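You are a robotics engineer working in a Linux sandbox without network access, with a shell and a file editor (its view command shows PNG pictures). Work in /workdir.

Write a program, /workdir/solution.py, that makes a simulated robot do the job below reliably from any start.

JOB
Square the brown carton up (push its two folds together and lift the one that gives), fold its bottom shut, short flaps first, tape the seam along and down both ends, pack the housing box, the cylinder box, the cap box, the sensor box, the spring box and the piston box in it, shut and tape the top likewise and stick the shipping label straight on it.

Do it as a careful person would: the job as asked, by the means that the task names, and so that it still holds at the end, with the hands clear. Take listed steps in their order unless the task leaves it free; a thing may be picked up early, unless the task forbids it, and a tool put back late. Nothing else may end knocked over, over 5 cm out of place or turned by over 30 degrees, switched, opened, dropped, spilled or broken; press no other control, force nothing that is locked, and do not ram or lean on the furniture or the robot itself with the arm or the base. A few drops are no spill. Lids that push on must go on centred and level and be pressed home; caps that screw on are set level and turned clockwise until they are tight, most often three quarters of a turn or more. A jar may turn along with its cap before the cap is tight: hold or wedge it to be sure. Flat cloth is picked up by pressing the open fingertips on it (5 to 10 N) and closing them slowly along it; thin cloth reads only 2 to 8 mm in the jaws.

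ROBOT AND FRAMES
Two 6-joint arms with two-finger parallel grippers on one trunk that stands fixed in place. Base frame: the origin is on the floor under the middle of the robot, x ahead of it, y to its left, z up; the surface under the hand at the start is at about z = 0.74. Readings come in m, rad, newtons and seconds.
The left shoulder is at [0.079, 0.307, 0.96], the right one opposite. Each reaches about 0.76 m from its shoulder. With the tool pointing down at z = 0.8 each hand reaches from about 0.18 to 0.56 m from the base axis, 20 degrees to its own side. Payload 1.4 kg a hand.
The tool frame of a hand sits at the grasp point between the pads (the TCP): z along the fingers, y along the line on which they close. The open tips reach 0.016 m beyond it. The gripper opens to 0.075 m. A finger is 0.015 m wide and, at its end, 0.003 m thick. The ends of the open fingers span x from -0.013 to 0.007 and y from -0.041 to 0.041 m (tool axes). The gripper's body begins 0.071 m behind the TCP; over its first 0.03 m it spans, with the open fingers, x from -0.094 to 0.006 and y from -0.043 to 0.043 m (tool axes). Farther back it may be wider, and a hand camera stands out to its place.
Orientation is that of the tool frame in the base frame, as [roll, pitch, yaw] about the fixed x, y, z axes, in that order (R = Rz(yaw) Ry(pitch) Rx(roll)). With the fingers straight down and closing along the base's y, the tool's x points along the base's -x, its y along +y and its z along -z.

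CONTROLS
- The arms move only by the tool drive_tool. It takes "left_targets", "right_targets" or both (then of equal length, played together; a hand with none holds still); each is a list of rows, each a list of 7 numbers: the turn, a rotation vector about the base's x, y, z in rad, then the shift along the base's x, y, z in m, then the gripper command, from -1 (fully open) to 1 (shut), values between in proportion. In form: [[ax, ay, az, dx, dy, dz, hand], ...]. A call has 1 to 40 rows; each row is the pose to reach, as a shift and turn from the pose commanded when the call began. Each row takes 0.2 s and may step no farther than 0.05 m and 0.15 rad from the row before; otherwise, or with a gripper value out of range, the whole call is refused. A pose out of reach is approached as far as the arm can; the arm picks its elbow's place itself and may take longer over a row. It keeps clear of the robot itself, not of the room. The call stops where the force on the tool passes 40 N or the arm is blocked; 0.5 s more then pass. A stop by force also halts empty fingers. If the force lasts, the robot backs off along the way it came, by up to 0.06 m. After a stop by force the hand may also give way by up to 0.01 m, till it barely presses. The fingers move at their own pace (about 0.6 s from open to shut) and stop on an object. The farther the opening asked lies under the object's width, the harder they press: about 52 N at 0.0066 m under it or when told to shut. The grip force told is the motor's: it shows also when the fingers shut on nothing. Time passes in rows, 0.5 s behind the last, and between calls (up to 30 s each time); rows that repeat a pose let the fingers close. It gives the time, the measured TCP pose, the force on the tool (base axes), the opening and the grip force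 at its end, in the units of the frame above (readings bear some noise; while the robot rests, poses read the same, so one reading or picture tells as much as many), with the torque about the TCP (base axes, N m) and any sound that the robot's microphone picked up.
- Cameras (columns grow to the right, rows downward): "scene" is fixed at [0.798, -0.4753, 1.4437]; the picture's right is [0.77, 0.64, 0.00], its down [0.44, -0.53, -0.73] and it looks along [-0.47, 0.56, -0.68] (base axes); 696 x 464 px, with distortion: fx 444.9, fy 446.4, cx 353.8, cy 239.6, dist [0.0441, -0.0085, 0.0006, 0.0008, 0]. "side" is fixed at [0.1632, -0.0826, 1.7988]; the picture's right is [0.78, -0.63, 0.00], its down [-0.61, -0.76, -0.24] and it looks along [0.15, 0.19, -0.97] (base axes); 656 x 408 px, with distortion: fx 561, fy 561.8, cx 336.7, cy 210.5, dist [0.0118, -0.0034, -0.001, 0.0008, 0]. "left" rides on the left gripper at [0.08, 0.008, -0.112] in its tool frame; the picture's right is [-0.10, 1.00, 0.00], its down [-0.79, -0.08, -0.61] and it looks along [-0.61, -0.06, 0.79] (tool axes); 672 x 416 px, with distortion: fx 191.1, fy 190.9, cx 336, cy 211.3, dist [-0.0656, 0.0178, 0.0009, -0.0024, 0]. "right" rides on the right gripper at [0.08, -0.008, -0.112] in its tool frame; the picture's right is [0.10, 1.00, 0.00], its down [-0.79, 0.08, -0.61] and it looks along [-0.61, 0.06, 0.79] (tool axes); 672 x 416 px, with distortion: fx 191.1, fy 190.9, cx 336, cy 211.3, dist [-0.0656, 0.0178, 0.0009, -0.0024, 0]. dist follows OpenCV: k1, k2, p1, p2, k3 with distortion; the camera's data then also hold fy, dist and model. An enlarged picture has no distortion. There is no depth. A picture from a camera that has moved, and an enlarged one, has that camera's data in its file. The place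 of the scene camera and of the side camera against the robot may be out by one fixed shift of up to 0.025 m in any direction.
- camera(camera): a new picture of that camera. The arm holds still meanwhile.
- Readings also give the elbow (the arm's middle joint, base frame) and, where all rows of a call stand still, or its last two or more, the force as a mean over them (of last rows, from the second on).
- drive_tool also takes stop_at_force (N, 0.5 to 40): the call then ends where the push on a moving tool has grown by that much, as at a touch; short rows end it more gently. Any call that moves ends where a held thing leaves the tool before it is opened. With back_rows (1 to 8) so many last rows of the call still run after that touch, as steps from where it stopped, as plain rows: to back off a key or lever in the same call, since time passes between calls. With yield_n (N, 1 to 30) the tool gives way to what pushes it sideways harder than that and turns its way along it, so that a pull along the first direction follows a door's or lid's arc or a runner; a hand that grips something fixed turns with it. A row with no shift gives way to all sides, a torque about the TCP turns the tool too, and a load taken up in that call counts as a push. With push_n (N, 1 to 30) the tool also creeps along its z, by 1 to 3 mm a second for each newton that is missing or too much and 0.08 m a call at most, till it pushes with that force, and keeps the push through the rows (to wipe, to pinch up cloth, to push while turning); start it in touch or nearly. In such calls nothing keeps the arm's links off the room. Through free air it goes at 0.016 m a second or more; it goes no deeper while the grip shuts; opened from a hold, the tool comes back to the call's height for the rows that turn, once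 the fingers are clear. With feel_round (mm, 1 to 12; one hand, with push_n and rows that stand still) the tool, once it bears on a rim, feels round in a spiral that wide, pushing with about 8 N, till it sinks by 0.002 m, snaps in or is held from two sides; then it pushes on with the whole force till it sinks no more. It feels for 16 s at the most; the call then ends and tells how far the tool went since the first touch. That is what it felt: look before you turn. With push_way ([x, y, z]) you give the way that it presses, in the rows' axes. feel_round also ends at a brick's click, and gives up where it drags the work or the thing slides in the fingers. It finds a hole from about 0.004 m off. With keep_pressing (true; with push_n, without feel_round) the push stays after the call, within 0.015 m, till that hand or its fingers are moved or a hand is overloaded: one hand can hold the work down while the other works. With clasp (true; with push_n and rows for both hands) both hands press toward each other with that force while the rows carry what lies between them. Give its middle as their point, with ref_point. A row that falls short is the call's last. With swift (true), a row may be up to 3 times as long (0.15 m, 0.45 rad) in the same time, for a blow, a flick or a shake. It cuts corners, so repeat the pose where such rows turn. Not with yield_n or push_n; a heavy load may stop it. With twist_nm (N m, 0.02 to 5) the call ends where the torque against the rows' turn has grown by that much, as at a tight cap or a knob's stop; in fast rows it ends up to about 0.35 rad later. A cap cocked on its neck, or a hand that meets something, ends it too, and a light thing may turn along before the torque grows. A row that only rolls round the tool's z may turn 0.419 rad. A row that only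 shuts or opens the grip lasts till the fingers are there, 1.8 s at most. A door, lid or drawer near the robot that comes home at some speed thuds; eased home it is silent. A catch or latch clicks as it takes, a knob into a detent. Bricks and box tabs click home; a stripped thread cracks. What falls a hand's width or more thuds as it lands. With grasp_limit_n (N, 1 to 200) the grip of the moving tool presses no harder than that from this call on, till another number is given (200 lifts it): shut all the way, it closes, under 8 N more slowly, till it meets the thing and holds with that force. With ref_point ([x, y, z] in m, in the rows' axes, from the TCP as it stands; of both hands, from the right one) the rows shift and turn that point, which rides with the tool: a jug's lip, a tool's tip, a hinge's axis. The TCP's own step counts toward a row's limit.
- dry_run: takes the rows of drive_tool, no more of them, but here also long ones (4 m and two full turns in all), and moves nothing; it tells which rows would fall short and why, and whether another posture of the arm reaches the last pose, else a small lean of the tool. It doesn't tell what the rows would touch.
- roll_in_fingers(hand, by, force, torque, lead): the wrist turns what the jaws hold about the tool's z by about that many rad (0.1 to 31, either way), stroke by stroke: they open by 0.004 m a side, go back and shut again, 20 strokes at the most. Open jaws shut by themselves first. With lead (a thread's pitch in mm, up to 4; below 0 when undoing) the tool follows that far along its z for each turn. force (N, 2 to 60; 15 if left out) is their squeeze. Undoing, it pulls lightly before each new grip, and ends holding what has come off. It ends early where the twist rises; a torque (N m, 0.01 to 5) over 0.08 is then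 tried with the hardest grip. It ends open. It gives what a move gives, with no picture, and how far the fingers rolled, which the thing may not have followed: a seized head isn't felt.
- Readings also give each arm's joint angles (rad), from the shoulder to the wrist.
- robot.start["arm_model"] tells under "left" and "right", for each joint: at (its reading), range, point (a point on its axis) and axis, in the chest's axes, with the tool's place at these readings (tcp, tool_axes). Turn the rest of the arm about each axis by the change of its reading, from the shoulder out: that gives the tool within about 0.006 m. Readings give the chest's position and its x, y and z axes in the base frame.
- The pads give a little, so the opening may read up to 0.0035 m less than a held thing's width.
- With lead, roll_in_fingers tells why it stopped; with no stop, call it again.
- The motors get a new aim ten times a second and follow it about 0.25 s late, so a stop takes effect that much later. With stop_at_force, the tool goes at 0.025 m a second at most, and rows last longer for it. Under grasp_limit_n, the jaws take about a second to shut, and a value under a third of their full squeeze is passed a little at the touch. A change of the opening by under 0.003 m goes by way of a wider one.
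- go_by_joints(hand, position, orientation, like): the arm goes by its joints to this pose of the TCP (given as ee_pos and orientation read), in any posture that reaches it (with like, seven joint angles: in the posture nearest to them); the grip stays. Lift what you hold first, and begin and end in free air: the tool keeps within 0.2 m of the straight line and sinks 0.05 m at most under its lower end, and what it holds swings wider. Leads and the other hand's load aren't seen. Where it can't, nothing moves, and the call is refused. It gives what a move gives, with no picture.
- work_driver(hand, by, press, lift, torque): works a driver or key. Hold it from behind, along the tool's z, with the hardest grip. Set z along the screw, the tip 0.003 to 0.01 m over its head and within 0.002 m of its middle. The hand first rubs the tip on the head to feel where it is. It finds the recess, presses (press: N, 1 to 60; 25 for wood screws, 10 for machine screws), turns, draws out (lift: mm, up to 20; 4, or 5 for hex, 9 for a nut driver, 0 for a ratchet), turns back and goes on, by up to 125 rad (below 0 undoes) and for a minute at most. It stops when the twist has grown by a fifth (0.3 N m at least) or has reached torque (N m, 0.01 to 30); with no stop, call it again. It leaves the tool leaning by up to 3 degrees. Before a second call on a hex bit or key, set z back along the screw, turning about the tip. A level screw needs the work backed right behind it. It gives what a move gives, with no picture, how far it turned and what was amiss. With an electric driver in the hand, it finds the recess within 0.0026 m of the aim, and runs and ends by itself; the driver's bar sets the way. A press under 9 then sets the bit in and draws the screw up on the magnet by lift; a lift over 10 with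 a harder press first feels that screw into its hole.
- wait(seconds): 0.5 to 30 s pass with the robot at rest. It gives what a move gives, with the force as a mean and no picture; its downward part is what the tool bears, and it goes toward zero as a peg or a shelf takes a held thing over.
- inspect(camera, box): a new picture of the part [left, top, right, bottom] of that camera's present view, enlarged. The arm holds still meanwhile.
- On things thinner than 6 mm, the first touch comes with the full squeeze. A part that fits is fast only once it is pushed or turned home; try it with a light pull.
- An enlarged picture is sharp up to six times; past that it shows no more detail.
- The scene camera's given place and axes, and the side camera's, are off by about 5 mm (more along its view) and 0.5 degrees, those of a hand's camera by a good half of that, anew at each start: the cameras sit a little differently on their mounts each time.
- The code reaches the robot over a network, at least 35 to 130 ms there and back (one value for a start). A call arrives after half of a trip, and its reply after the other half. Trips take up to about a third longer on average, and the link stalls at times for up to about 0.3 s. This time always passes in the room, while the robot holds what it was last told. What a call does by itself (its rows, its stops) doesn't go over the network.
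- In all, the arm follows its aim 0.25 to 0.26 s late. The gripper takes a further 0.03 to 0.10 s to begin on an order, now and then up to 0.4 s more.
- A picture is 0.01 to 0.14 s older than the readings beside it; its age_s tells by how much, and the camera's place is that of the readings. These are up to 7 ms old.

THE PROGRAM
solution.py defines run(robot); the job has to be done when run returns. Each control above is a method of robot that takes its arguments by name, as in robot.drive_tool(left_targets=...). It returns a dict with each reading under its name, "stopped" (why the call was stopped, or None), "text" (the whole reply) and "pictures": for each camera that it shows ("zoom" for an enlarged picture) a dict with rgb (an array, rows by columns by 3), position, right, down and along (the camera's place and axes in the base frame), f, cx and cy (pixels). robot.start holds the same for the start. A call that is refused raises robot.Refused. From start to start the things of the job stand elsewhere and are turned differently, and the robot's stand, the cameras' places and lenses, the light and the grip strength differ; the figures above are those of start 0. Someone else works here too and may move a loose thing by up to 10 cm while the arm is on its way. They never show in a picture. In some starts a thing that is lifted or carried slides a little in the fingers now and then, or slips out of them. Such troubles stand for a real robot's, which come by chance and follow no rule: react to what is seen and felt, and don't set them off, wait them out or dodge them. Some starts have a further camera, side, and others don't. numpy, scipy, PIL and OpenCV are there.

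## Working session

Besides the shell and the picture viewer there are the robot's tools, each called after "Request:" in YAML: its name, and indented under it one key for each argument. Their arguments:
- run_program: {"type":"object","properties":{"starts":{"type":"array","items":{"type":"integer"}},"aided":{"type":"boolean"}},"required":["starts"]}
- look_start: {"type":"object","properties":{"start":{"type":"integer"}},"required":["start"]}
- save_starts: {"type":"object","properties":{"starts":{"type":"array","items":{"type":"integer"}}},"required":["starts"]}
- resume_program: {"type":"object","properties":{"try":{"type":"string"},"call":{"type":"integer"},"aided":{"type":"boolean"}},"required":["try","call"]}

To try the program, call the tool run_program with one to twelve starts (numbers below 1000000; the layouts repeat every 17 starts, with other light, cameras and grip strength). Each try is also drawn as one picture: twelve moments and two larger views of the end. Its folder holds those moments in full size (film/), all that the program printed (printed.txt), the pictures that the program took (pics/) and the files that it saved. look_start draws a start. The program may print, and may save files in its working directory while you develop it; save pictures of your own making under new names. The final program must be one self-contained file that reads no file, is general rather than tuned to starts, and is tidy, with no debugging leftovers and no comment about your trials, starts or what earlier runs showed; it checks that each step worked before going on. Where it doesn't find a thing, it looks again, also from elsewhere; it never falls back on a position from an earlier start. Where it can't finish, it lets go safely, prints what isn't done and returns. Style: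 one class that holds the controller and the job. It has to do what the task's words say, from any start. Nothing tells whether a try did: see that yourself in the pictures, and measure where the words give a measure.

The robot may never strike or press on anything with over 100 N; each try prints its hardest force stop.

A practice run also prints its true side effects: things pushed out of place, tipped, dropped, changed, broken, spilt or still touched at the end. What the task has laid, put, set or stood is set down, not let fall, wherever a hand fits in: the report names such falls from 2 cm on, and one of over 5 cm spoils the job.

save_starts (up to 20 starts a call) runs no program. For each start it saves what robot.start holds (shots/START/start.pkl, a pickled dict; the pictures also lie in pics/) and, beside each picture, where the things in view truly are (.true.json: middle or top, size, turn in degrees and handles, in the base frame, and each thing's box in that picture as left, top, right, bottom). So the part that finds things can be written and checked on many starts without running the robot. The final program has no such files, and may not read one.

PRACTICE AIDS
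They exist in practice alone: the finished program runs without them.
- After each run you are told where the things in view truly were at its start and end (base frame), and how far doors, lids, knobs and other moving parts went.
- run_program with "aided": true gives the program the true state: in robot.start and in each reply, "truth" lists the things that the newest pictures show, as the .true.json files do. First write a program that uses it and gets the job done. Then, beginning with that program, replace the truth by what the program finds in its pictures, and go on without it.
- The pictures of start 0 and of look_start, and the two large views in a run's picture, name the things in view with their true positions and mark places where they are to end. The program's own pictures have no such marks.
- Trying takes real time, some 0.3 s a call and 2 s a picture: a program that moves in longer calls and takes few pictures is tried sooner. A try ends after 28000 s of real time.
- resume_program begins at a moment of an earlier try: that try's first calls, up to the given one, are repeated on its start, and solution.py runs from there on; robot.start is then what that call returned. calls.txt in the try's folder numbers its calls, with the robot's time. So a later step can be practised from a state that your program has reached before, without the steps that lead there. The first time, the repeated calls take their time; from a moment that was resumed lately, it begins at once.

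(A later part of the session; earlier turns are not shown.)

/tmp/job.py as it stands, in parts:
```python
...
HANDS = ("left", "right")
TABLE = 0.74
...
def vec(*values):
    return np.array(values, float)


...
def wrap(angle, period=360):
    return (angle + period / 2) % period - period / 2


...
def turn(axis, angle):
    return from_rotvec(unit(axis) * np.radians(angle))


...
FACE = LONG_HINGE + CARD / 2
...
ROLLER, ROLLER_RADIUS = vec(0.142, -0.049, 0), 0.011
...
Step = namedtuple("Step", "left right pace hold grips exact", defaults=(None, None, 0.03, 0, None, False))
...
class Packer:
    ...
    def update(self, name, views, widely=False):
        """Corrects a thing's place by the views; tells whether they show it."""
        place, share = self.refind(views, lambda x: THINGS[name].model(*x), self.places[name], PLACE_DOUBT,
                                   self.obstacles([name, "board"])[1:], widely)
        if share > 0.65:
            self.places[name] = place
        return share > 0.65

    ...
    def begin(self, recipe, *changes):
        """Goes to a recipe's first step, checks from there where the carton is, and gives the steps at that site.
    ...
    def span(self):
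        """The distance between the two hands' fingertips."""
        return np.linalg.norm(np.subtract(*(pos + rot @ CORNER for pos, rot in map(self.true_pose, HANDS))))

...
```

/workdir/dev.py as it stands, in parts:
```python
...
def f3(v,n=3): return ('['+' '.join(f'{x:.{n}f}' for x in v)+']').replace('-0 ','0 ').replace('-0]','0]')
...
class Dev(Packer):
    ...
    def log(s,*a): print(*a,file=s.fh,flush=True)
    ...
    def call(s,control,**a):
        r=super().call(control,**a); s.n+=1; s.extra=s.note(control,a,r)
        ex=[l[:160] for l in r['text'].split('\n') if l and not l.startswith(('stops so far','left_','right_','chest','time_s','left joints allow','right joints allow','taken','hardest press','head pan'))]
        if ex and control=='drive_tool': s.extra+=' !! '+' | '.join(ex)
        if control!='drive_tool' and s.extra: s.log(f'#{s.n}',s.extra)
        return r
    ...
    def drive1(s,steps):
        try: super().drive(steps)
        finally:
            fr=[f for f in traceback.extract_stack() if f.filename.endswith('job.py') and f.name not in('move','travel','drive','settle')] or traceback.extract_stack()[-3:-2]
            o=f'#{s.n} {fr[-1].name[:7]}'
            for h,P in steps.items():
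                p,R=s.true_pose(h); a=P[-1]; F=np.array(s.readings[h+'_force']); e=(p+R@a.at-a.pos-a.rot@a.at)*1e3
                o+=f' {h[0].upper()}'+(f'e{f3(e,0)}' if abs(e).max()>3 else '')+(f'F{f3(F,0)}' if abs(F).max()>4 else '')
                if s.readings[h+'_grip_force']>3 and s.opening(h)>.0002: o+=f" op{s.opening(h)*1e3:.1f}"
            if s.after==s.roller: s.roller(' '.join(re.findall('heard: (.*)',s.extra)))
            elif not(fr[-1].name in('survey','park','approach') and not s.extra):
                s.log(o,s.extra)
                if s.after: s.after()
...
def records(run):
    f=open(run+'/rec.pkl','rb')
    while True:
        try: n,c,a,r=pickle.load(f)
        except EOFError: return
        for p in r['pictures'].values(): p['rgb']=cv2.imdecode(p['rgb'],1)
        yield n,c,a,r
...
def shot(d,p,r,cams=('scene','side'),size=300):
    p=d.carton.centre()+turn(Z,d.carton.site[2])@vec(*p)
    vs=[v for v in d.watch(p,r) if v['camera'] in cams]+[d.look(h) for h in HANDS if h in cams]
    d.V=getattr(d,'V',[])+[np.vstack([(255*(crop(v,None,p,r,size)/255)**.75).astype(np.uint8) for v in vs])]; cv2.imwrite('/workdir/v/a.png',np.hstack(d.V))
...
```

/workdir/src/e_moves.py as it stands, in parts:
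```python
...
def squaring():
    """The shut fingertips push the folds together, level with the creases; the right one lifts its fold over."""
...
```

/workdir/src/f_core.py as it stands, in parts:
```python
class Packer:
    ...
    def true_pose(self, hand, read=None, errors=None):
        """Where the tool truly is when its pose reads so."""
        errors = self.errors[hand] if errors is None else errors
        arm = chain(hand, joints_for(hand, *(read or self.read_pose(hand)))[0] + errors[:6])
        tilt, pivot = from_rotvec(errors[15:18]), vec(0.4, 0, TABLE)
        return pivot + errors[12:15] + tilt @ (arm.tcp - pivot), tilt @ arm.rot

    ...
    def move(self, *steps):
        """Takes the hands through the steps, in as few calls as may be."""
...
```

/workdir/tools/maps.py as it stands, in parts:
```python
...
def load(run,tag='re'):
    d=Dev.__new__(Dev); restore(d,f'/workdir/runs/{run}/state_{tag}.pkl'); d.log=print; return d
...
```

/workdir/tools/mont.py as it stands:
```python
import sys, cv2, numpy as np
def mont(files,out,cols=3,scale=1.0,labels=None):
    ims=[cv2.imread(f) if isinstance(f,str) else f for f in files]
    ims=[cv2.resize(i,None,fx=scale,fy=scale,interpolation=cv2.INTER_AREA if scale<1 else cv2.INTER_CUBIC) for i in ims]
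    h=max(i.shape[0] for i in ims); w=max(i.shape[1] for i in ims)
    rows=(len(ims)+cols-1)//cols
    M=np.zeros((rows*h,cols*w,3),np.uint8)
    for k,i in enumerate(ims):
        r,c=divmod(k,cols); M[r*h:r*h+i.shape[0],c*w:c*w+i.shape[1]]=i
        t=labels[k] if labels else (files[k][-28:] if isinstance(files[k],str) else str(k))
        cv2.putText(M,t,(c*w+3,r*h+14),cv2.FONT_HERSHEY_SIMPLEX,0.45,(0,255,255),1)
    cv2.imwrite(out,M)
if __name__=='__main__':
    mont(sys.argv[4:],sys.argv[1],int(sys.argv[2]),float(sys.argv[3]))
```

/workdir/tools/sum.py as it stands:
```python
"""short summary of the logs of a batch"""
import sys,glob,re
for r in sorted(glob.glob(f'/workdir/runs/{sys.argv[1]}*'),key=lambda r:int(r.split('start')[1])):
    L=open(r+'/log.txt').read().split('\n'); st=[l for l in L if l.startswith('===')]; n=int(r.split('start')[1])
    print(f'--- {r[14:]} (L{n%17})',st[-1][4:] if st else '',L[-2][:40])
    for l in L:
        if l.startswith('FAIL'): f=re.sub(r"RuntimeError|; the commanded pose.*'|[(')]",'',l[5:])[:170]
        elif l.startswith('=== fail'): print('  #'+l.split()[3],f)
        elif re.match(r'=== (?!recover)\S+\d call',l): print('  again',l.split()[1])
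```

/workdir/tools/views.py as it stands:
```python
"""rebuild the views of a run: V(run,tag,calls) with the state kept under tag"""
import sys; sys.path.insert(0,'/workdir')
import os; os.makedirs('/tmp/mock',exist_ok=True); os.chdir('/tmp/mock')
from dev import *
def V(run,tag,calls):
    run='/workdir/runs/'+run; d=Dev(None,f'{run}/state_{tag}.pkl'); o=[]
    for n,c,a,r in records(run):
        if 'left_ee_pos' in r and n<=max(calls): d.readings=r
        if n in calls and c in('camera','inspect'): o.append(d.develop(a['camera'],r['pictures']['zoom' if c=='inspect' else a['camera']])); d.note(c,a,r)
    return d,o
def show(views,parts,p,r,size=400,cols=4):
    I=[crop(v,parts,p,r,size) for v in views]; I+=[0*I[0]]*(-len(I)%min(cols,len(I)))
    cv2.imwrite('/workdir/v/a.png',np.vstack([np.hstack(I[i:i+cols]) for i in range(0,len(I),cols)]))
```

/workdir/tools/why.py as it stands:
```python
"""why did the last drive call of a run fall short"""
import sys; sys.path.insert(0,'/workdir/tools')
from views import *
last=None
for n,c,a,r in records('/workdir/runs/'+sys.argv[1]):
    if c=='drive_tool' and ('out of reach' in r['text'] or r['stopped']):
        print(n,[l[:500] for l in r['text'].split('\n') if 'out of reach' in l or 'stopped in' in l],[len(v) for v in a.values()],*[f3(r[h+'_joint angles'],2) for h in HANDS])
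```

```bash
cd /workdir; python tools/sum.py 081; grep -h "span" runs/081*/log.txt
```

```text
--- 081_start51 (L0) fail106 call 106 t=292 real=320 cpu=39 STOPPED
  #69 square_up a fingertip slipped off its fold square_up:1752
  #87 square_up a fingertip slipped off its fold square_up:1752
  #106 square_up a fingertip slipped off its fold square_up:1752
--- 081_start52 (L1) fail104 call 104 t=291 real=289 cpu=32 STOPPED
  #56 square_up the carton did not open square_up:1756
  #79 square_up the carton did not open square_up:1756
  #104 square_up the carton did not open square_up:1756
--- 081_start54 (L3) fail254 call 254 t=740 real=822 cpu=95 STOPPED
  #173 seal-bottom the tape has a gap seal:1862
  #232 seal-bottom the tape has a gap seal:1862
  #254 seal-bottom the long flaps did not shut seal:1854
--- 081_start55 (L4) fail235 call 235 t=690 real=759 cpu=105 STOPPED
  #191 seal-bottom the tape has a gap seal:1862
  #213 seal-bottom the long flaps did not shut seal:1854
  #235 seal-bottom the long flaps did not shut seal:1854
--- 081_start57 (L6) turn_upright call 204 t=622 real=699 cpu=89 STOPPED
--- 081_start59 (L8) fail221 call 221 t=666 real=752 cpu=114 STOPPED
  #177 seal-bottom the tape has a gap seal:1862
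  #199 seal-bottom the long flaps did not shut seal:1854
  #221 seal-bottom the long flaps did not shut seal:1854
--- 081_start64 (L13) fail211 call 211 t=586 real=651 cpu=89 STOPPED
  #174 seal-bottom the left hand cannot reach where it should seal:1859 tape:1874 move:1253 drive:45
  #175 recover the left hand cannot reach where it should recover:1978 let_go:1974 move:1253 drive:45
  #211 seal-bottom there is no room to work seal:1859 tape:1872 steps_for:1705
--- 081_start65 (L14) fail105 call 105 t=320 real=314 cpu=32 STOPPED
  #58 square_up the carton did not open square_up:1756
  #80 square_up the carton did not open square_up:1756
  #105 square_up the carton did not open square_up:1756
   span288 [-72.2 -34.7 18.0] [215.2 -23.5 35.5]
   span290 [-73.6 -35.8 17.6] [215.5 -31.3 34.0]
   span290 [-76.6 -17.6 18.5] [212.9 -34.6 29.0]
   span359 [-107.6 -28.0 3.4] [251.0 -31.8 6.2]
   span359 [-109.2 -27.3 2.7] [241.5 -21.8 79.1]
   span362 [-109.3 -25.8 1.5] [252.3 -31.8 4.4]
   span363 [-110.1 -25.2 1.5] [244.9 -19.9 78.0]
   span361 [-107.8 -24.7 5.1] [252.8 -30.6 5.2]
   span363 [-109.5 -23.9 2.6] [246.6 -21.1 74.1]
   span360 [-103.4 -17.4 1.6] [256.6 -11.7 8.6]
   span345 [-105.9 -19.3 -0.9] [224.4 2.3 95.2]
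   span360 [-108.3 -5.4 3.7] [252.0 -8.0 8.3]
   span351 [-108.9 -5.1 2.5] [232.8 -12.5 80.9]
   span361 [-106.8 -3.0 4.6] [254.0 -6.9 5.9]
   span351 [-107.8 -2.7 3.6] [235.2 -2.2 78.5]
   span362 [-108.1 -20.4 2.8] [254.3 -22.7 8.7]
   span352 [-109.0 -19.8 2.2] [234.6 -18.0 79.2]
   span363 [-107.0 -20.4 1.4] [255.8 -16.0 8.5]
   span353 [-107.9 -19.9 0.6] [235.6 -11.4 80.2]
   span358 [-108.9 -24.7 3.5] [249.1 -26.8 8.9]
   span359 [-110.0 -24.6 2.5] [241.6 -27.2 73.2]
   span359 [-108.3 -24.4 3.2] [250.3 -26.8 6.5]
   span359 [-109.5 -24.3 2.8] [242.8 -28.4 72.9]
   span358 [-108.1 -24.1 3.3] [250.3 -27.1 7.1]
   span359 [-109.3 -24.1 2.8] [242.9 -27.6 73.5]
```

```bash
cd /workdir; sed -n '/^err/,/fail69/p' runs/081_start51/log.txt | cut -c1-200; for s in 55 59 64; do echo; grep -n "board\[" runs/081_start$s/log.txt | cut -c1-170; done; sed -n '/=== tuck_bottom/,/fail173/p' runs/081_start54/log.txt | cut -c1-170
```

```text
err  car[2 7 0] boa[0 11 0] hou[-1 9 0] cyl[0 8 0] cap[-1 8 0] spr[-2 5 0] pis[0 7 0] sen[0 6 0] gun[6 8 0] lab[4 9 0]
=== survey call 45 t=126 real=140 cpu=14
   plan squarin rolling pinchin m-137  6s
   plan squarin rolling pinchin m12 [334 106 -97] 20s
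   fit4 0.78 [282 80 -26] c2 [1 1 -1 0] err[-1 0 -1 0]
#52 perform Le[10 -1 1] Re[4 -1 2]F[2 -1 4] carton[341 93 742 -94 0]
#53 perform L R 
   fit4 0.93 [340 100 -93] c2 [4 0 0 -1] err[-1 -1 0 1]
   fit4 0.86 [340 100 -93] c2 [8 1 0 -1] err[-1 -1 0 1]
#66 square_ L R 
#67 square_ R 
#68 square_ L 
#69 square_ Le[-23 -40 15] Re[-7 46 30] carton[336 86 742 -92 0]
   span288 [-72.2 -34.7 18.0] [215.2 -23.5 35.5]
FAIL square_up RuntimeError('a fingertip slipped off its fold') square_up:1752
=== fail69 call 69 t=203 real=235 cpu=29

41:#73 square_ L RF[-4 0 -1] board[360 287 744 -90 0]

36:#58 square_ L RF[-7 3 -2] board[399 254 744 172 0]

42:#73 square_ L R board[417 377 744 -81 0]
=== tuck_bottom call 106 t=301 real=313 cpu=31
   plan shuttin taping. rolling rolling towing. m6 [404 -59 -44] 34s
   fit3 0.87 [408 -39 -92] c89 [97 -1 97 0] err[-1 -1 0 -1]
#112 perform L op2.4 carton[330 -32 862 -91 90]
#113 perform Le[3 1 0] carton[348 -107 861 -44 90]
   fit4 0.75 [404 -55 -45] c88 [93 2 95 -3] err[1 1 0 -1]
   fit4 0.75 [404 -54 -45] c87 [92 3 94 -3] err[1 1 0 -1]
#126 perform L op2.7 R kbf=2
#127 perform Le[-7 1 -14]F[1 7 4] op31.0 Re[2 -5 -5]F[0 -2 12] carton[342 -112 861 -45 90] fbf=90 kbf=68
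#128 perform Le[-5 10 -10]F[-1 2 18] R kbf=90
   fit4 0.69 [397 -60 -45] c89 [82 91 90 88] err[0 -1 0 -1]
   fit4 0.63 [396 -60 -46] c90 [93 58 92 56] err[-1 -1 0 -2]
   fit4 0.52 [400 -57 -43] c87 [90 21 93 55] err[3 2 0 1]
   fit4W 0.69 [397 -60 -45] c89 [82 91 90 88] err[0 -1 0 -1]
   fit4W 0.63 [396 -60 -46] c90 [93 58 92 56] err[-1 -1 0 -2]
   fit4W 0.45 [402 -56 -42] c86 [93 31 92 5] err[4 3 0 2]
   fit4W 0.55 [400 -57 -43] c87 [90 21 93 55] err[2 2 0 1]
#138 take Re[-1 1 3] op21.8 gun[389 -424 769 -96 0]
#139 take RF[1 1 -5] op21.8 gun[390 -424 836 -96 0]
#140 tape Re[0 2 4] op21.8 gun[527 -183 1084 -51 89]
   grasp [-8.2 -0.4 0.6] [0.1 1.7 -0.2] 0.56
   plan taping. m5  2s
#144 tape Re[-5 0 -3]F[-3 0 -5] op21.8 Le[-4 10 -10]F[1 1 17] gun[529 -188 999 -48 90]
#145 tape Re[-3 0 -1]F[-3 0 -5] op21.8 gun[534 -187 1003 -35 90]
#146 tape Re[-4 0 -2]F[0 -2 -6] op21.8 Le[-4 10 -10]F[0 1 18] carton[344 -109 861 -44 90] gun[519 -179 1035 -37 90] !! heard: rip
#147 tape Re[-5 -1 -3]F[-2 -4 -8] op21.8 gun[521 -179 1036 -43 90] !! heard: rip
#148 tape Re[-5 -1 -3]F[1 -3 -6] op21.8 
#149 tape Re[-3 -5 -5] op21.8 Le[-4 10 -10]F[-1 0 17] gun[438 -96 1069 -45 90] !! heard: rip, rip, rip, rip
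#150 tape Re[-3 -6 -5] op21.8 gun[440 -93 1069 -46 90]
#151 tape Re[-4 -6 -5] op21.8 
#152 tape Re[-3 -3 -4] op21.8 Le[-2 4 -2]F[-3 2 15] gun[432 -82 1070 -45 90] !! heard: rip
#153 tape RF[1 -7 -4] op21.8 Le[-2 4 -2]F[-2 1 14] gun[279 69 1052 -44 90] !! heard: rip, rip, rip, rip, rip, rip
#154 tape Re[4 -9 3] op21.8 Le[-2 4 -2]F[-2 2 16] gun[250 95 1020 -44 90]
#155 tape Re[3 -10 2] op21.8 gun[252 95 1017 -45 90]
#156 tape Re[4 -9 3] op21.8 
#157 tape RF[0 -2 -5] op21.8 Le[2 6 -17]F[5 -1 1] gun[277 74 1110 -42 91] !! heard: rip, snap
#158 tape RF[0 -2 -5] op21.8 LF[5 -1 -1] 
#160 approac R op21.8 gun[405 -419 848 -97 5]
#161 approac R op21.8 gun[390 -424 833 -96 1]
   grasp [-4.1 0.3 3.4] [0.6 -0.3 0.2] 0.86
#165 put_gun RF[5 1 -6] op21.8 gun[389 -421 836 -96 0]
#166 put_gun R op21.8 gun[388 -419 769 -96 0]
#167 put_gun R 
   fit4 0.76 [400 -57 -45] c89 [82 85 82 85] err[-1 0 0 -1]
   fit4 0.69 [400 -57 -45] c89 [82 59 90 70] err[-1 -1 0 -1]
   tape [-1 1 54 59 56 52 54 57 nan nan nan] min-1
FAIL seal-bottom RuntimeError('the tape has a gap') seal:1862
=== fail173 call 173 t=523 real=585 cpu=82
```

```bash
cd /workdir; ls runs/081*/tape*.png; python tools/mont.py v/a.png 2 1.2 runs/081*/tape*.png; grep -h "  tape \[" runs/081*/log.txt
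```

```text
runs/081_start54/tape173.png
runs/081_start54/tape232.png
runs/081_start55/tape191.png
runs/081_start57/tape174.png
runs/081_start59/tape177.png
   tape [-1 1 54 59 56 52 54 57 nan nan nan] min-1
   tape [-1 3 54 56 59 51 55 57 nan nan nan] min-1
   tape [0 -1 -1 65 55 53 54 57 nan nan nan] min-1
   tape [40 44 50 61 54 55 57 56 nan nan nan] min40
   tape [-2 1 -1 67 61 54 52 51 29 29 27] min-2
```

View /workdir/v/a.png

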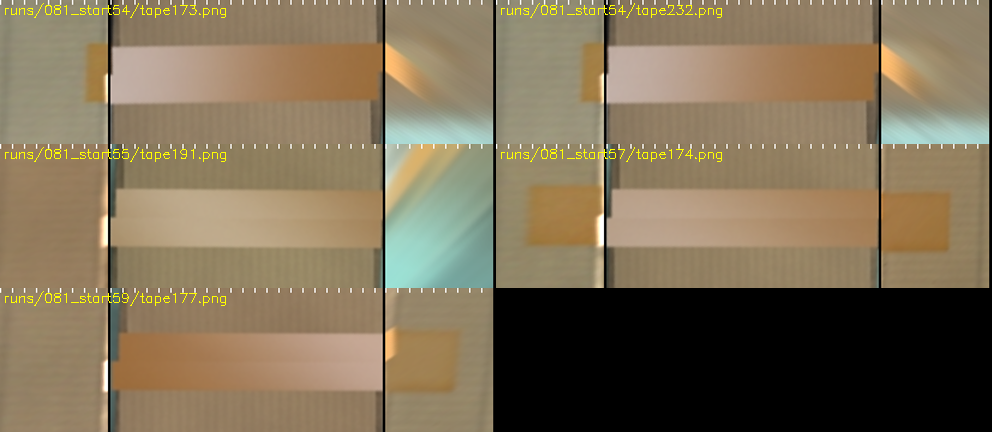

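```bash
cd /workdir; cat > /tmp/t3.py <<'E'
import sys; sys.path.insert(0,'/workdir/tools')
from views import *
for n,c,a,r in records('/workdir/runs/081_start54'):
    if n==156:
        print([t for t in r['truth'] if 'gun' in t['name']]); print([t['name'] for t in r['truth'] if 'carton' not in t['name']]); print(r['text'][-500:]); break
E
python /tmp/t3.py; for s in 55 57 59; do echo; grep -A3 "grasp" runs/081_start$s/log.txt | grep "grasp" | head -2;  grep " tape " runs/081_start$s/log.txt | tail -9 | head -7| cut -c1-150; done
```

```text
[{'name': 'red tape gun', 'centre': [0.254, 0.097, 1.017], 'size': [0.307, 0.125, 0.058], 'yaw': -45.0, 'tilt': 90, 'foot_top_z': [0.878, 1.157], 'handles': [[0.192, 0.158, 1.057]]}]
['housing box', 'cylinder box', 'cap box', 'sensor box', 'spring box', 'piston box', 'shipping label', 'red tape gun']
44, 1.1444]
right_ee_pos: [0.2257, 0.124, 1.0336]
right_orientation: [-1.932, 0.56, -1.422]
right_force: [-3.4, 2.5, -2.6]
right_wrist_torque: [0.52, 0.49, -0.03]
right_opening: 0.0218
right_grip_force: 60.3
right_joint angles: [1.545, 0.328, 0.0, 1.702, 0.251, 2.663, -0.328]
right_elbow: [0.0634, -0.1946, 1.2098]
right joints allow a turn about the tool's z of: [2.443, -1.571]
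chest position: [-0.0002, 0.0001, 0.9598]
chest axes: [[1.0, 0.0, 0.0002], [0.0, 1.0, -0.0001], [-0.0002, 0.0001, 1.0]]

   grasp [-4.6 0.2 3.2] [-0.2 -1.0 -0.1] 0.72
   grasp [-5.2 0.4 1.4] [0.4 -0.5 0.4] 0.85
#168 tape Re[-1 -3 -2] op21.9 gun[405 -125 1069 -60 88]
#169 tape RF[1 -1 4] op21.9 LF[-3 3 16] carton[315 -125 861 -51 90] gun[402 -122 1070 -59 89] lbf=97 !! heard: rip
#170 tape Re[0 -4 1] op21.9 LF[-3 2 16] gun[283 33 1056 -55 89] !! heard: rip, rip, rip, rip, rip, rip
#171 tape Re[1 -10 3]F[-1 -1 -6] op21.9 LF[-4 2 15] gun[244 85 1020 -53 90] !! heard: rip
#172 tape Re[3 -9 1]F[1 -6 -6] op21.9 gun[248 89 1015 -53 89]
#173 tape RF[1 -3 -5] op21.9 Le[2 2 -13]F[0 0 4] carton[318 -127 862 -51 90] gun[267 60 1105 -54 89] !! heard: snap
#174 tape RF[1 -2 -6] op21.9 L 

   grasp [-5.1 0.2 -4.6] [0.2 2.3 0.4] 0.78
   grasp [-4.2 0.7 -0.1] [0.1 0.4 0.4] 0.86
#151 tape Re[-3 -5 -5] op22.0 gun[428 -156 1069 -54 90]
#152 tape Re[-2 -4 -4]F[3 -1 5] op22.0 Le[0 3 2]F[-2 2 15] carton[333 -162 861 -51 90] lbf=98 gun[421 -148 1070 -53 90] !! heard: rip
#153 tape Re[-1 0 -3] op22.0 LF[-3 2 15] gun[289 23 1052 -52 90] !! heard: rip, rip, rip, rip, rip, rip
#154 tape Re[2 -6 2]F[-3 5 -4] op22.0 LF[-3 1 16] gun[264 53 1021 -51 90] !! heard: rip
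#155 tape Re[1 -8 1]F[-5 5 -2] op22.0 gun[265 53 1018 -52 90]
#156 tape Re[1 -8 1]F[-3 0 -4] op22.0 
#157 tape Re[-1 3 -1]F[0 -1 -4] op22.0 Le[1 3 -15]F[-8 2 2] gun[287 27 1109 -50 91] !! heard: rip, snap

   grasp [-3.9 0.2 -0.8] [-0.0 2.1 0.0] 0.65
   grasp [-2.1 0.2 2.1] [-0.1 1.9 0.4] 0.89
#155 tape Re[-3 -5 -3] op22.1 LF[2 1 16] op0.3 carton[306 -172 861 -54 90] gun[394 -164 1070 -59 89] lbf=98 !! heard: rip
#156 tape Re[-3 4 -3]F[3 -7 -5] op22.1 LF[1 0 15] op0.3 gun[262 19 1051 -55 90] !! heard: rip, rip, rip, rip, rip, rip
#157 tape Re[3 -5 3]F[1 -3 -6] op22.1 LF[1 1 16] op0.3 gun[243 41 1019 -55 89]
#158 tape Re[2 -5 4] op22.1 
#159 tape Re[2 -5 2] op22.1 gun[243 40 1014 -56 89]
#160 tape Re[-1 3 0]F[0 -1 -7] op22.1 Le[1 2 -17] op0.3 gun[265 15 1109 -55 90] !! heard: snap
#161 tape Re[-1 3 0]F[0 -2 -6] op22.1 LF[-10 2 0] op0.3 
```

```bash
cd /workdir; cat >> dev.py <<'E'
def true_roller(T):
    """roller centre relative to the true top centre of the carton, and the gun's true tilt"""
    g=T['red tape gun']; c=np.array(g['centre']); h=np.array(g['handles'][0])-c
    f,b=(np.array(T['brown carton'+k]['centre']) for k in('',' back wall')); psi=wrap(T['brown carton']['yaw']+50,180)-50; C=turn(Z,-psi); h=C@h
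    tilt=np.degrees(np.arctan2(h[2],-h[0]))+HANDLE_OFF
    return C@(c-(f+b)/2)-FACE*Z+turn(Y,tilt)@turn(X,90)@ROLLER,tilt
HANDLE_OFF=10.5
E
cat > tools/rol.py <<'E'
import sys; sys.path.insert(0,'/workdir/tools')
from views import *
for run in sys.argv[1:]:
    T={}; o=''; first=True
    for n,c,a,r in records('/workdir/runs/'+run):
        N={t['name']:t for t in r.get('truth') or []}; T.update(N); g=N.get('red tape gun')
        if g and first and g['tilt']<3: first=False; print(f3(turn(Z,-g['yaw'])@(np.array(g['handles'][0])-g['centre'])*1e3,1))
        if g and c=='drive_tool' and g['tilt']>70:
            p,t=true_roller(T); h=' '.join(re.findall('heard: (.*)',r['text']))
            o+=f' #{n}{f3(p*1e3,0)}t{t:.0f}'+h.replace('rip','r').replace('snap','S').replace(', ','')
    print(run,o[:900])
E
python tools/rol.py 081_start54 081_start55 081_start57 081_start59 073_start35; grep -n "^ROLLER\|^FACE" src/*.py
```

```text
[-93.6 -17.5 0.0]
081_start54  #140[154 -2 28]t80 #144[139 -5 -52]t88 #145[140 0 -48]t89 #146[125 -5 -16]t88r #147[128 -4 -16]t88r #148[128 -3 -15]t88 #149[36 -2 12]t78rrrr #150[37 1 11]t77 #151[35 3 11]t77 #152[27 2 12]t76r #153[-102 4 12]t42rrrrrr #154[-126 3 -10]t35 #155[-124 4 -13]t35 #156[-124 7 -13]t35 #157[-158 6 53]t62rS #158[-158 6 53]t62 #159[-158 6 53]t62 #202[152 -1 26]t80 #206[138 -1 -51]t88 #207[141 3 -49]t88 #208[128 -3 -17]t88r #209[127 -1 -17]t88r #210[36 0 11]t77rrr #211[35 4 12]t78 #212[35 5 12]t78 #213[26 7 12]t75r #214[-106 8 14]t40rrrrrr #215[-126 5 -11]t36 #216[-126 8 -13]t35 #217[-155 9 53]t62S #218[-155 9 53]t62 #219[-156 10 53]t62
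[-93.3 -17.4 0.0]
081_start55  #158[158 -3 26]t79 #162[143 -9 -50]t88 #163[143 -9 -51]t88 #164[143 -10 -54]t88 #165[127 -8 -16]t88r #166[127 -8 -16]t88 #167[40 -5 11]t77rrr #168[39 -3 11]t77 #169[36 -7 12]t76r #170[-80 -2 13]t45rrrrrr #171[-125 0 -11]t36r #172[-123 5 -15]t35 #173[-156 1 48]t62S #174[-155 1 48]t62 #175[-156 1 48]t62 #176[-156 1 48]t62
[-93.8 -16.4 0.0]
081_start57  #142[151 -6 27]t81 #146[139 0 -51]t88 #147[143 0 -51]t88 #148[128 -2 -12]t87r #149[127 -1 -14]t87 #150[39 0 11]t77rrr #151[39 4 11]t77 #152[32 1 12]t75r #153[-100 5 13]t42rrrrrr #154[-123 5 -8]t35r #155[-124 5 -12]t35 #156[-125 7 -13]t35 #157[-153 5 52]t62rS #158[-153 5 53]t62 #159[-153 5 53]t62 #160[-153 5 53]t62
[-93.6 -17.5 0.0]
081_start59  #142[153 -5 29]t81 #146[137 -3 -51]t89 #147[144 1 -48]t89 #148[125 -5 -16]t88r #149[128 -2 -17]t88r #150[126 -1 -16]t88 #151[126 1 -14]t88 #152[38 -3 11]t77rrr #153[38 0 11]t77 #154[36 3 11]t77 #155[30 -1 12]t76r #156[-109 0 12]t41rrrrrr #157[-125 1 -12]t36 #158[-125 0 -14]t36 #159[-125 0 -17]t36 #160[-156 2 52]t62S #161[-156 2 52]t62 #162[-156 2 52]t62 #163[-155 2 52]t62
[-94.3 -17.0 0.0]
073_start35  #158[151 -7 28]t81 #162[139 -4 -50]t89 #163[143 -2 -48]t88 #164[126 -5 -14]t88rr #165[57 -8 20]t75 #166[35 1 20]t76 #167[35 1 20]t76 #168[34 1 20]t76 #169[-2 2 16]t68Srrr #170[-134 13 -4]t36rrrrr #171[-125 9 -2]t35r #172[-124 15 -3]t35 #173[-125 13 -9]t35 #174[-125 13 -9]t35 #175[-152 12 58]t61rS #176[-153 10 58]t61 #177[-153 10 58]t61 #219[167 -14 25]t78 #220[153 -7 27]t80 #224[140 -1 -50]t88 #225[128 -4 -12]t87rr #226[127 -4 -17]t88 #227[127 -4 -11]t88 #228[35 -5 16]t78rrr #229[35 -4 16]t78 #230[31 3 16]t78r #231[32 6 16]t78 #232[-4 6 16]t68rr #233[-137 15 -5]t37rrrrr #234[-122 10 3]t34r #235[-120 18 4]t33 #236[-120 18 4]t33 #237[-125 14 -24]t35 #238[-156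 11 58]t62rS #239[-156 11 58]t62 #240[-156 11 58]t62
src/c_vision.py:34:FACE = LONG_HINGE + CARD / 2
src/c_vision.py:106:ROLLER, ROLLER_RADIUS = vec(0.142, -0.049, 0), 0.011
```

```bash
cd /workdir; sed -n '/=== survey/,/fail56/p' runs/081_start52/log.txt | cut -c1-160;  sed -n '/=== survey/,/fail58/p' runs/081_start65/log.txt | cut -c1-160; python tools/why.py 081_start64 | cut -c1-420 | head -3; grep "plan" runs/081_start64/log.txt; cat > solution.py <<'E'
import sys; sys.path.insert(0,'/workdir')
from dev import *
def low(d,h):
    p,R=d.true_pose(h); return min((p+R@vec(x,y,.016))[2] for x in(-.008,.007) for y in(-.003,.003))-TABLE
def run(robot):
    d=Dev(robot,sorted(glob.glob(f'/workdir/runs/081_start{os.getcwd().split("start")[1]}/state_recover??.pkl'))[0])
    S=d.begin(squaring()); d.move(*S[:3])
    for f in (0,3,6,9,12):
        d.move(Step(*(a._replace(pos=a.pos-.003*Z,force=-f*Z) for a in S[2][:2]),.004))
        d.log(f,f3([low(d,h)*1e3 for h in HANDS],1),f3([d.readings[h+'_force'][2] for h in HANDS],1))
    shot(d,(-.19,0,0),.04); shot(d,(.19,0,0),.04)
    d.move(*S[2:4]); d.span(); shot(d,(-.19,0,0),.04); shot(d,(.19,0,0),.04)
E
ls runs/081_start51/state* runs/081_start52/state*
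```

```text
=== survey call 45 t=126 real=128 cpu=14
   plan squarin rolling pinchin m2  16s
   plan squarin m2  4s
   fit4 0.79 [489 10 -82] c3 [-1 1 0 0] err[-1 1 0 0]
#52 square_ L R 
#53 square_ Le[-2 -6 1]F[0 16 5] Re[-8 9 1]F[-2 -11 1] carton[486 14 745 -82 2]
   span359 [-107.6 -28.0 3.4] [251.0 -31.8 6.2]
#54 square_ Le[-2 -5 0]F[-2 12 5] Re[2 6 11]F[3 -11 1] carton[489 18 766 -81 13]
   span359 [-109.2 -27.3 2.7] [241.5 -21.8 79.1]
#55 square_ L R carton[487 14 742 -82 0]
#56 square_ L R 
FAIL square_up RuntimeError('the carton did not open') square_up:1756
=== fail56 call 56 t=171 real=180 cpu=20
=== survey call 45 t=127 real=140 cpu=14
   plan squarin rolling pinchin m0  6s
   plan squarin m0  2s
   fit4 0.77 [489 20 -62] c3 [2 0 -1 -1] err[-1 -1 0 0]
#52 square_ L RF[6 -2 -2] 
#53 square_ Le[2 -4 1]F[-8 14 4] Re[-7 10 4]F[-4 -10 2] 
   span358 [-108.9 -24.7 3.5] [249.1 -26.8 8.9]
#54 square_ LF[-5 10 4] Re[-4 4 5]F[0 -12 0] carton[473 25 764 -61 12]
   span359 [-110.0 -24.6 2.5] [241.6 -27.2 73.2]
#55 square_ L RF[4 -1 0] carton[474 23 742 -61 0]
#56 square_ L RF[9 -2 -2] 
#57 square_ R 
#58 square_ L Re[-6 1 -9] 
FAIL square_up RuntimeError('the carton did not open') square_up:1756
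=== fail58 call 58 t=179 real=186 cpu=19
170 ['left hand out of reach, approached as far as the arm can: row 7 (row 7: the arm would meet the other arm; short by 0.004 m and 0.017 rad)'] [40, 40] [0.73 0.06 0.00 2.02 0.49 1.60 0.04] [0.72 0.11 0.00 1.53 0.65 1.78 -0.35]
171 ['left hand out of reach, approached as far as the arm can: row 1 (row 1: the arm would meet the other arm; short by 0.007 m and 0.035 rad)'] [33, 33] [0.73 0.06 0.00 2.02 0.49 1.61 0.04] [0.73 0.10 0.00 1.53 0.66 1.79 -0.35]
172 ['left hand out of reach, approached as far as the arm can: row 1 (row 1: the arm would meet the other arm; short by 0.017 m and 0.07 rad)'] [32, 32] [0.73 0.06 0.00 2.02 0.49 1.61 0.04] [0.73 0.10 0.00 1.53 0.66 1.79 -0.35]
   plan squarin rolling pinchin m2  8s
   plan squarin rolling pinchin m11 [349 65 -97] 4s
   plan tucking pinchin m12 [395 38 -86] 8s
   plan shuttin taping. rolling rolling towing. m-7 [408 2 -38] 27s
   plan taping. m-15  1s
   plan taping. m-16  2s
   plan taping. m-52  1s
runs/081_start51/state_fail106.pkl
runs/081_start51/state_fail69.pkl
runs/081_start51/state_fail87.pkl
runs/081_start51/state_recover78.pkl
runs/081_start51/state_recover96.pkl
runs/081_start51/state_survey.pkl
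runs/081_start52/state_fail104.pkl
runs/081_start52/state_fail56.pkl
runs/081_start52/state_fail79.pkl
runs/081_start52/state_recover65.pkl
runs/081_start52/state_recover88.pkl
runs/081_start52/state_survey.pkl
```

Request:
resume_program:
  try: "081_start51"
  call: 78
  aided: true

```text
start 51: the program ran to its end; ended at 251 s after 23 calls; force stops 0; side effects: none; picture: runs/082_start51/film.png
truly, at the start (base frame, m): brown carton middle [0.281, 0.073, 0.742], turned -26.0 degrees; housing box middle [0.398, 0.46, 0.763], turned -86.0 degrees; brown carton inside top [0.263, 0.038, 0.818], turned -26.0 degrees; cylinder box middle [0.402, 0.33, 0.765], turned -91.0 degrees; cap box middle [0.318, 0.458, 0.766], turned -89.0 degrees; sensor box middle [0.322, 0.328, 0.761], turned -85.0 degrees; spring box middle [0.245, 0.455, 0.762], turned -84.0 degrees; piston box middle [0.249, 0.325, 0.763], turned -90.0 degrees; shipping label middle [0.441, -0.294, 0.815], turned -120.0 degrees; brown carton left wall middle [0.25, 0.089, 0.748], turned to 2.0 degrees (shut 90.0, open 0.0); brown carton left bottom flap middle [0.214, 0.017, 0.748], turned to 0.0 degrees (shut 90.0, open 0.0); order board middle [0.315, 0.389, 0.744], turned -88.0 degrees; brown carton front bottom flap middle [0.244, -0.002, 0.742], turned to 0.0 degrees (shut 90.0, open 0.0); brown carton left top flap middle [0.285, 0.161, 0.748], turned to 0.0 degrees (shut 90.0, open 0.0); brown carton front top flap middle [0.318, 0.149, 0.742], turned to 0.0 degrees (shut 90.0, open 0.0); brown carton back wall middle [0.415, 0.007, 0.751], turned to 178.0 degrees (shut 90.0, open 0.0)
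truly, at the end (base frame, m): brown carton middle [0.336, 0.086, 0.742], turned -92.0 degrees; housing box middle [0.398, 0.46, 0.763], turned -86.0 degrees; brown carton inside top [0.296, 0.088, 0.818], turned -92.0 degrees; cylinder box middle [0.402, 0.33, 0.765], turned -91.0 degrees; cap box middle [0.318, 0.458, 0.766], turned -89.0 degrees; sensor box middle [0.322, 0.328, 0.761], turned -85.0 degrees; spring box middle [0.245, 0.455, 0.762], turned -84.0 degrees; piston box middle [0.249, 0.325, 0.763], turned -90.0 degrees; shipping label middle [0.441, -0.294, 0.815], turned -120.0 degrees; brown carton left wall middle [0.337, 0.121, 0.748], turned to 2.0 degrees (shut 90.0, open 0.0); brown carton right wall middle [0.329, -0.099, 0.744], turned to 2.0 degrees (shut 90.0, open 0.0); brown carton left bottom flap middle [0.257, 0.124, 0.748], turned to 0.0 degrees (shut 90.0, open 0.0); brown carton right bottom flap middle [0.249, -0.095, 0.744], turned to 0.0 degrees (shut 90.0, open 0.0); brown carton back wall middle [0.33, -0.063, 0.751], turned to 178.0 degrees (shut 90.0, open 0.0); brown carton left top flap middle [0.417, 0.118, 0.748], turned to 0.0 degrees (shut 90.0, open 0.0); brown carton back bottom flap middle [0.246, -0.06, 0.751], turned to 0.0 degrees (shut 90.0, open 0.0)
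truly, parts that move: brown carton left wall turns from 90 (shut) to 0 (open) degrees: 2 at the start, 2 to 2 on the way, 2 at the end; brown carton left bottom flap turns from 90 (shut) to 0 (open) degrees: 0 at the start, 0 to 0 on the way, 0 at the end; brown carton front bottom flap turns from 90 (shut) to 0 (open) degrees: 0 at the start, 0 to 0.1 on the way, 0.1 at the end; brown carton left top flap turns from 90 (shut) to 0 (open) degrees: 0 at the start, 0 to 0 on the way, 0 at the end; brown carton front top flap turns from 90 (shut) to 0 (open) degrees: 0 at the start, 0 to 0.1 on the way, 0.1 at the end; brown carton back wall turns from 90 (shut) to 0 (open) degrees: 178 at the start, 178 to 178 on the way, 178 at the end; brown carton back bottom flap turns from 90 (shut) to 0 (open) degrees: 0 at the start, 0 to 0 on the way, 0 at the end; brown carton right bottom flap turns from 90 (shut) to 0 (open) degrees: -0 at the start, -0 to -0 on the way, 0 at the end
```

```bash
cd /workdir; grep -v "^#" runs/082*/log.txt; cp v/a.png v/b.png
```

```text
   fit4 0.92 [337 93 -92] c2 [9 1 0 -1] err[-1 -1 0 0]
0 [-0.2 -0.2] [0.7 0.7]
3 [-2.0 -6.1] [4.0 2.8]
6 [-2.7 -6.1] [5.8 5.3]
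9 [-3.3 -6.7] [9.6 8.6]
12 [-3.8 -6.8] [13.1 9.7]
   span378 [-114.5 -16.4 2.6] [263.4 -16.4 6.2]
```

Request:
resume_program:
  try: "081_start52"
  call: 65
  aided: true

```text
start 52: the program ran to its end; ended at 221 s after 23 calls; force stops 0; side effects: none; picture: runs/083_start52/film.png
truly, at the start (base frame, m): brown carton middle [0.486, 0.012, 0.742], turned -82.0 degrees; housing box middle [0.51, 0.253, 0.763], turned 175.0 degrees; brown carton inside top [0.447, 0.006, 0.818], turned -82.0 degrees; cylinder box middle [0.381, 0.269, 0.765], turned 170.0 degrees; cap box middle [0.52, 0.332, 0.766], turned 172.0 degrees; sensor box middle [0.391, 0.349, 0.761], turned 176.0 degrees; spring box middle [0.529, 0.405, 0.762], turned 177.0 degrees; piston box middle [0.4, 0.421, 0.763], turned 171.0 degrees; shipping label middle [0.592, -0.372, 0.815], turned -75.0 degrees; brown carton back bottom flap middle [0.425, -0.148, 0.751], turned to 0.0 degrees (shut 90.0, open 0.0); brown carton front bottom flap middle [0.403, 0.0, 0.742], turned to 0.0 degrees (shut 90.0, open 0.0); brown carton left bottom flap middle [0.402, 0.035, 0.748], turned to 0.0 degrees (shut 90.0, open 0.0); brown carton right bottom flap middle [0.433, -0.182, 0.744], turned to -0.0 degrees (shut 90.0, open 0.0); order board middle [0.453, 0.346, 0.744], turned 173.0 degrees; brown carton back wall middle [0.507, -0.136, 0.751], turned to 178.0 degrees (shut 90.0, open 0.0); brown carton left wall middle [0.481, 0.047, 0.748], turned to 2.0 degrees (shut 90.0, open 0.0)
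truly, at the end (base frame, m): brown carton middle [0.487, 0.014, 0.742], turned -82.0 degrees; housing box middle [0.51, 0.253, 0.763], turned 175.0 degrees; brown carton inside top [0.447, 0.008, 0.818], turned -82.0 degrees; cylinder box middle [0.381, 0.269, 0.765], turned 170.0 degrees; cap box middle [0.52, 0.332, 0.766], turned 172.0 degrees; sensor box middle [0.391, 0.349, 0.761], turned 176.0 degrees; spring box middle [0.529, 0.405, 0.762], turned 177.0 degrees; piston box middle [0.4, 0.421, 0.763], turned 171.0 degrees; shipping label middle [0.592, -0.372, 0.815], turned -75.0 degrees; brown carton left wall middle [0.482, 0.048, 0.748], turned to 2.0 degrees (shut 90.0, open 0.0); brown carton right wall middle [0.512, -0.17, 0.744], turned to 2.0 degrees (shut 90.0, open 0.0); brown carton right bottom flap middle [0.433, -0.181, 0.744], turned to -0.0 degrees (shut 90.0, open 0.0); brown carton left bottom flap middle [0.403, 0.037, 0.748], turned to 0.0 degrees (shut 90.0, open 0.0); brown carton back wall middle [0.507, -0.135, 0.751], turned to 178.0 degrees (shut 90.0, open 0.0); brown carton left top flap middle [0.561, 0.059, 0.748], turned to 0.0 degrees (shut 90.0, open 0.0); brown carton back bottom flap middle [0.424, -0.146, 0.751], turned to 0.0 degrees (shut 90.0, open 0.0)
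truly, parts that move: brown carton back bottom flap turns from 90 (shut) to 0 (open) degrees: 0 at the start, 0 to 0 on the way, 0 at the end; brown carton front bottom flap turns from 90 (shut) to 0 (open) degrees: 0 at the start, 0 to 0 on the way, 0 at the end; brown carton left bottom flap turns from 90 (shut) to 0 (open) degrees: 0 at the start, 0 to 0 on the way, 0 at the end; brown carton right bottom flap turns from 90 (shut) to 0 (open) degrees: -0 at the start, -0 to -0 on the way, -0 at the end; brown carton back wall turns from 90 (shut) to 0 (open) degrees: 178 at the start, 178 to 178 on the way, 178 at the end; brown carton left wall turns from 90 (shut) to 0 (open) degrees: 2 at the start, 2 to 2 on the way, 2 at the end; brown carton right wall turns from 90 (shut) to 0 (open) degrees: 2 at the start, 2 to 2 on the way, 2 at the end; brown carton right top flap turns from 90 (shut) to 0 (open) degrees: -0 at the start, -0 to -0 on the way, -0 at the end
```

```bash
cd /workdir; grep -v "^#" runs/083*/log.txt; python tools/mont.py v/c.png 1 0.8 v/b.png v/a.png
```

```text
   plan squarin m4  1s
   fit4 0.83 [490 11 -82] c3 [-2 1 -2 0] err[-2 0 0 0]
0 [-1.3 -0.4] [0.7 2.0]
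3 [-1.7 -1.9] [4.5 4.7]
6 [-2.3 -2.9] [6.7 5.3]
9 [-2.8 -3.7] [10.6 8.9]
12 [-2.9 -4.4] [13.4 12.6]
   span379 [-114.7 -23.7 2.6] [264.8 -24.9 5.3]
```

View /workdir/v/c.png

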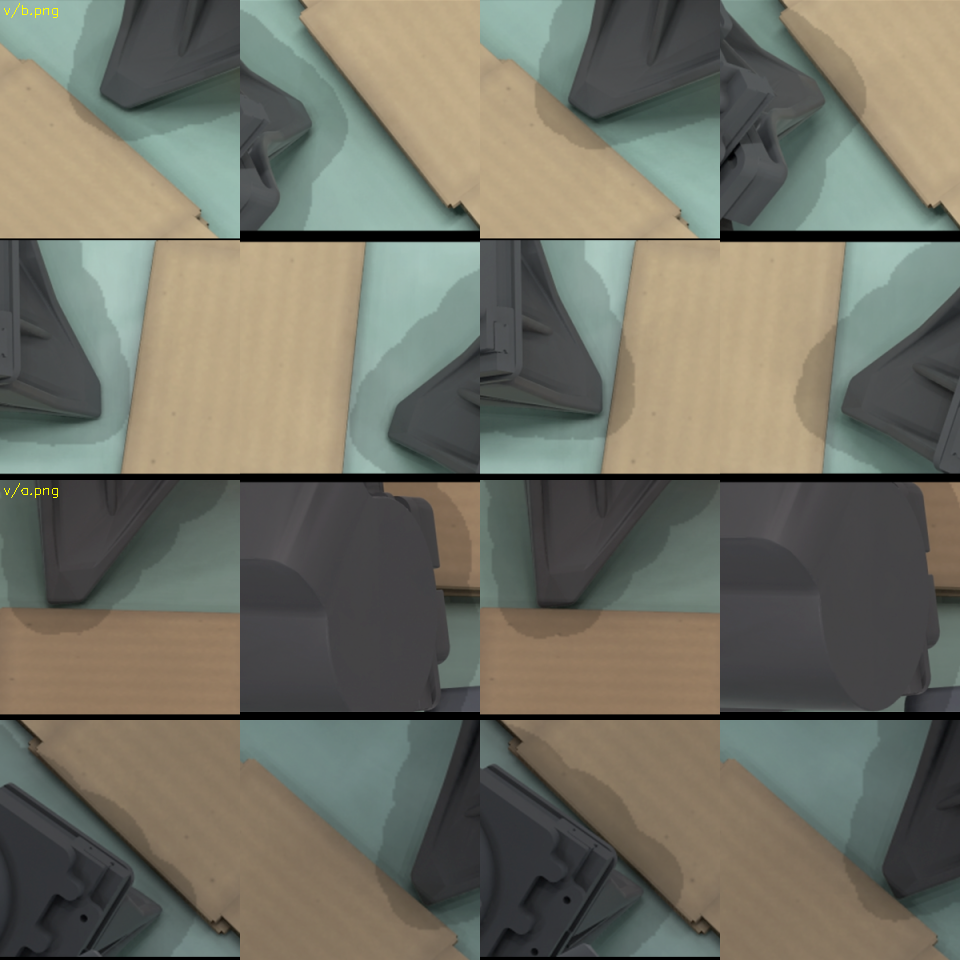

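```bash
cd /workdir; cat tools/views.py; cat > /tmp/t3.py <<'E'
import sys; sys.path.insert(0,'/workdir/tools')
from views import *
ims=[]
for s in (51,52,54,55,57,59,64,65):
    st=pickle.load(open(f'/workdir/runs/081_start{s}/state_survey.pkl','rb'))
    print(s,*[f3(st['errors'][h][6:9]*1e3,1)+f3(np.degrees(st['errors'][h][9:12]),1)+f3(st['errors'][h][12:15]*1e3,0) for h in HANDS])
E
python /tmp/t3.py
```

```text
"""rebuild the views of a run: V(run,tag,calls) with the state kept under tag"""
import sys; sys.path.insert(0,'/workdir')
import os; os.makedirs('/tmp/mock',exist_ok=True); os.chdir('/tmp/mock')
from dev import *
def V(run,tag,calls):
    run='/workdir/runs/'+run; d=Dev(None,f'{run}/state_{tag}.pkl'); o=[]
    for n,c,a,r in records(run):
        if 'left_ee_pos' in r and n<=max(calls): d.readings=r
        if n in calls and c in('camera','inspect'): o.append(d.develop(a['camera'],r['pictures']['zoom' if c=='inspect' else a['camera']])); d.note(c,a,r)
    return d,o
def show(views,parts,p,r,size=400,cols=4):
    I=[crop(v,parts,p,r,size) for v in views]; I+=[0*I[0]]*(-len(I)%min(cols,len(I)))
    cv2.imwrite('/workdir/v/a.png',np.vstack([np.hstack(I[i:i+cols]) for i in range(0,len(I),cols)]))
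51 [-5.3 1.0 0.7][0.0 -0.0 -0.0][10 1 3] [-2.3 -0.9 0.5][0.4 -0.3 -0.1][-10 0 -4]
52 [0.3 0.8 -4.3][-0.1 -0.2 -0.0][-10 -2 4] [-3.4 0.9 1.2][-0.0 -0.3 0.0][9 1 1]
54 [0.1 1.0 -1.9][0.3 -0.3 -0.1][3 2 0] [-4.5 2.8 -4.4][0.0 -0.4 -0.1][-3 -1 -1]
55 [2.6 -0.3 -7.0][-0.4 -0.4 0.0][-17 4 -1] [-6.8 2.6 -2.5][-0.2 0.1 -0.0][16 -2 -7]
57 [3.3 0.3 -2.8][-0.1 -0.1 0.0][-1 1 0] [0.4 2.2 -0.8][0.2 -0.2 -0.1][1 1 2]
59 [4.2 1.4 0.9][0.2 -0.2 -0.1][4 -2 4] [1.1 -2.7 -0.6][0.1 -0.1 -0.1][-6 4 3]
64 [1.2 3.0 -2.8][-0.1 -0.0 0.1][2 -1 4] [-5.5 0.6 -0.1][0.1 -0.0 -0.1][-2 1 -6]
65 [5.6 2.4 -5.7][-0.1 -0.5 -0.0][-9 5 -1] [3.8 2.8 -1.8][0.1 -0.1 -0.0][7 -3 2]
```

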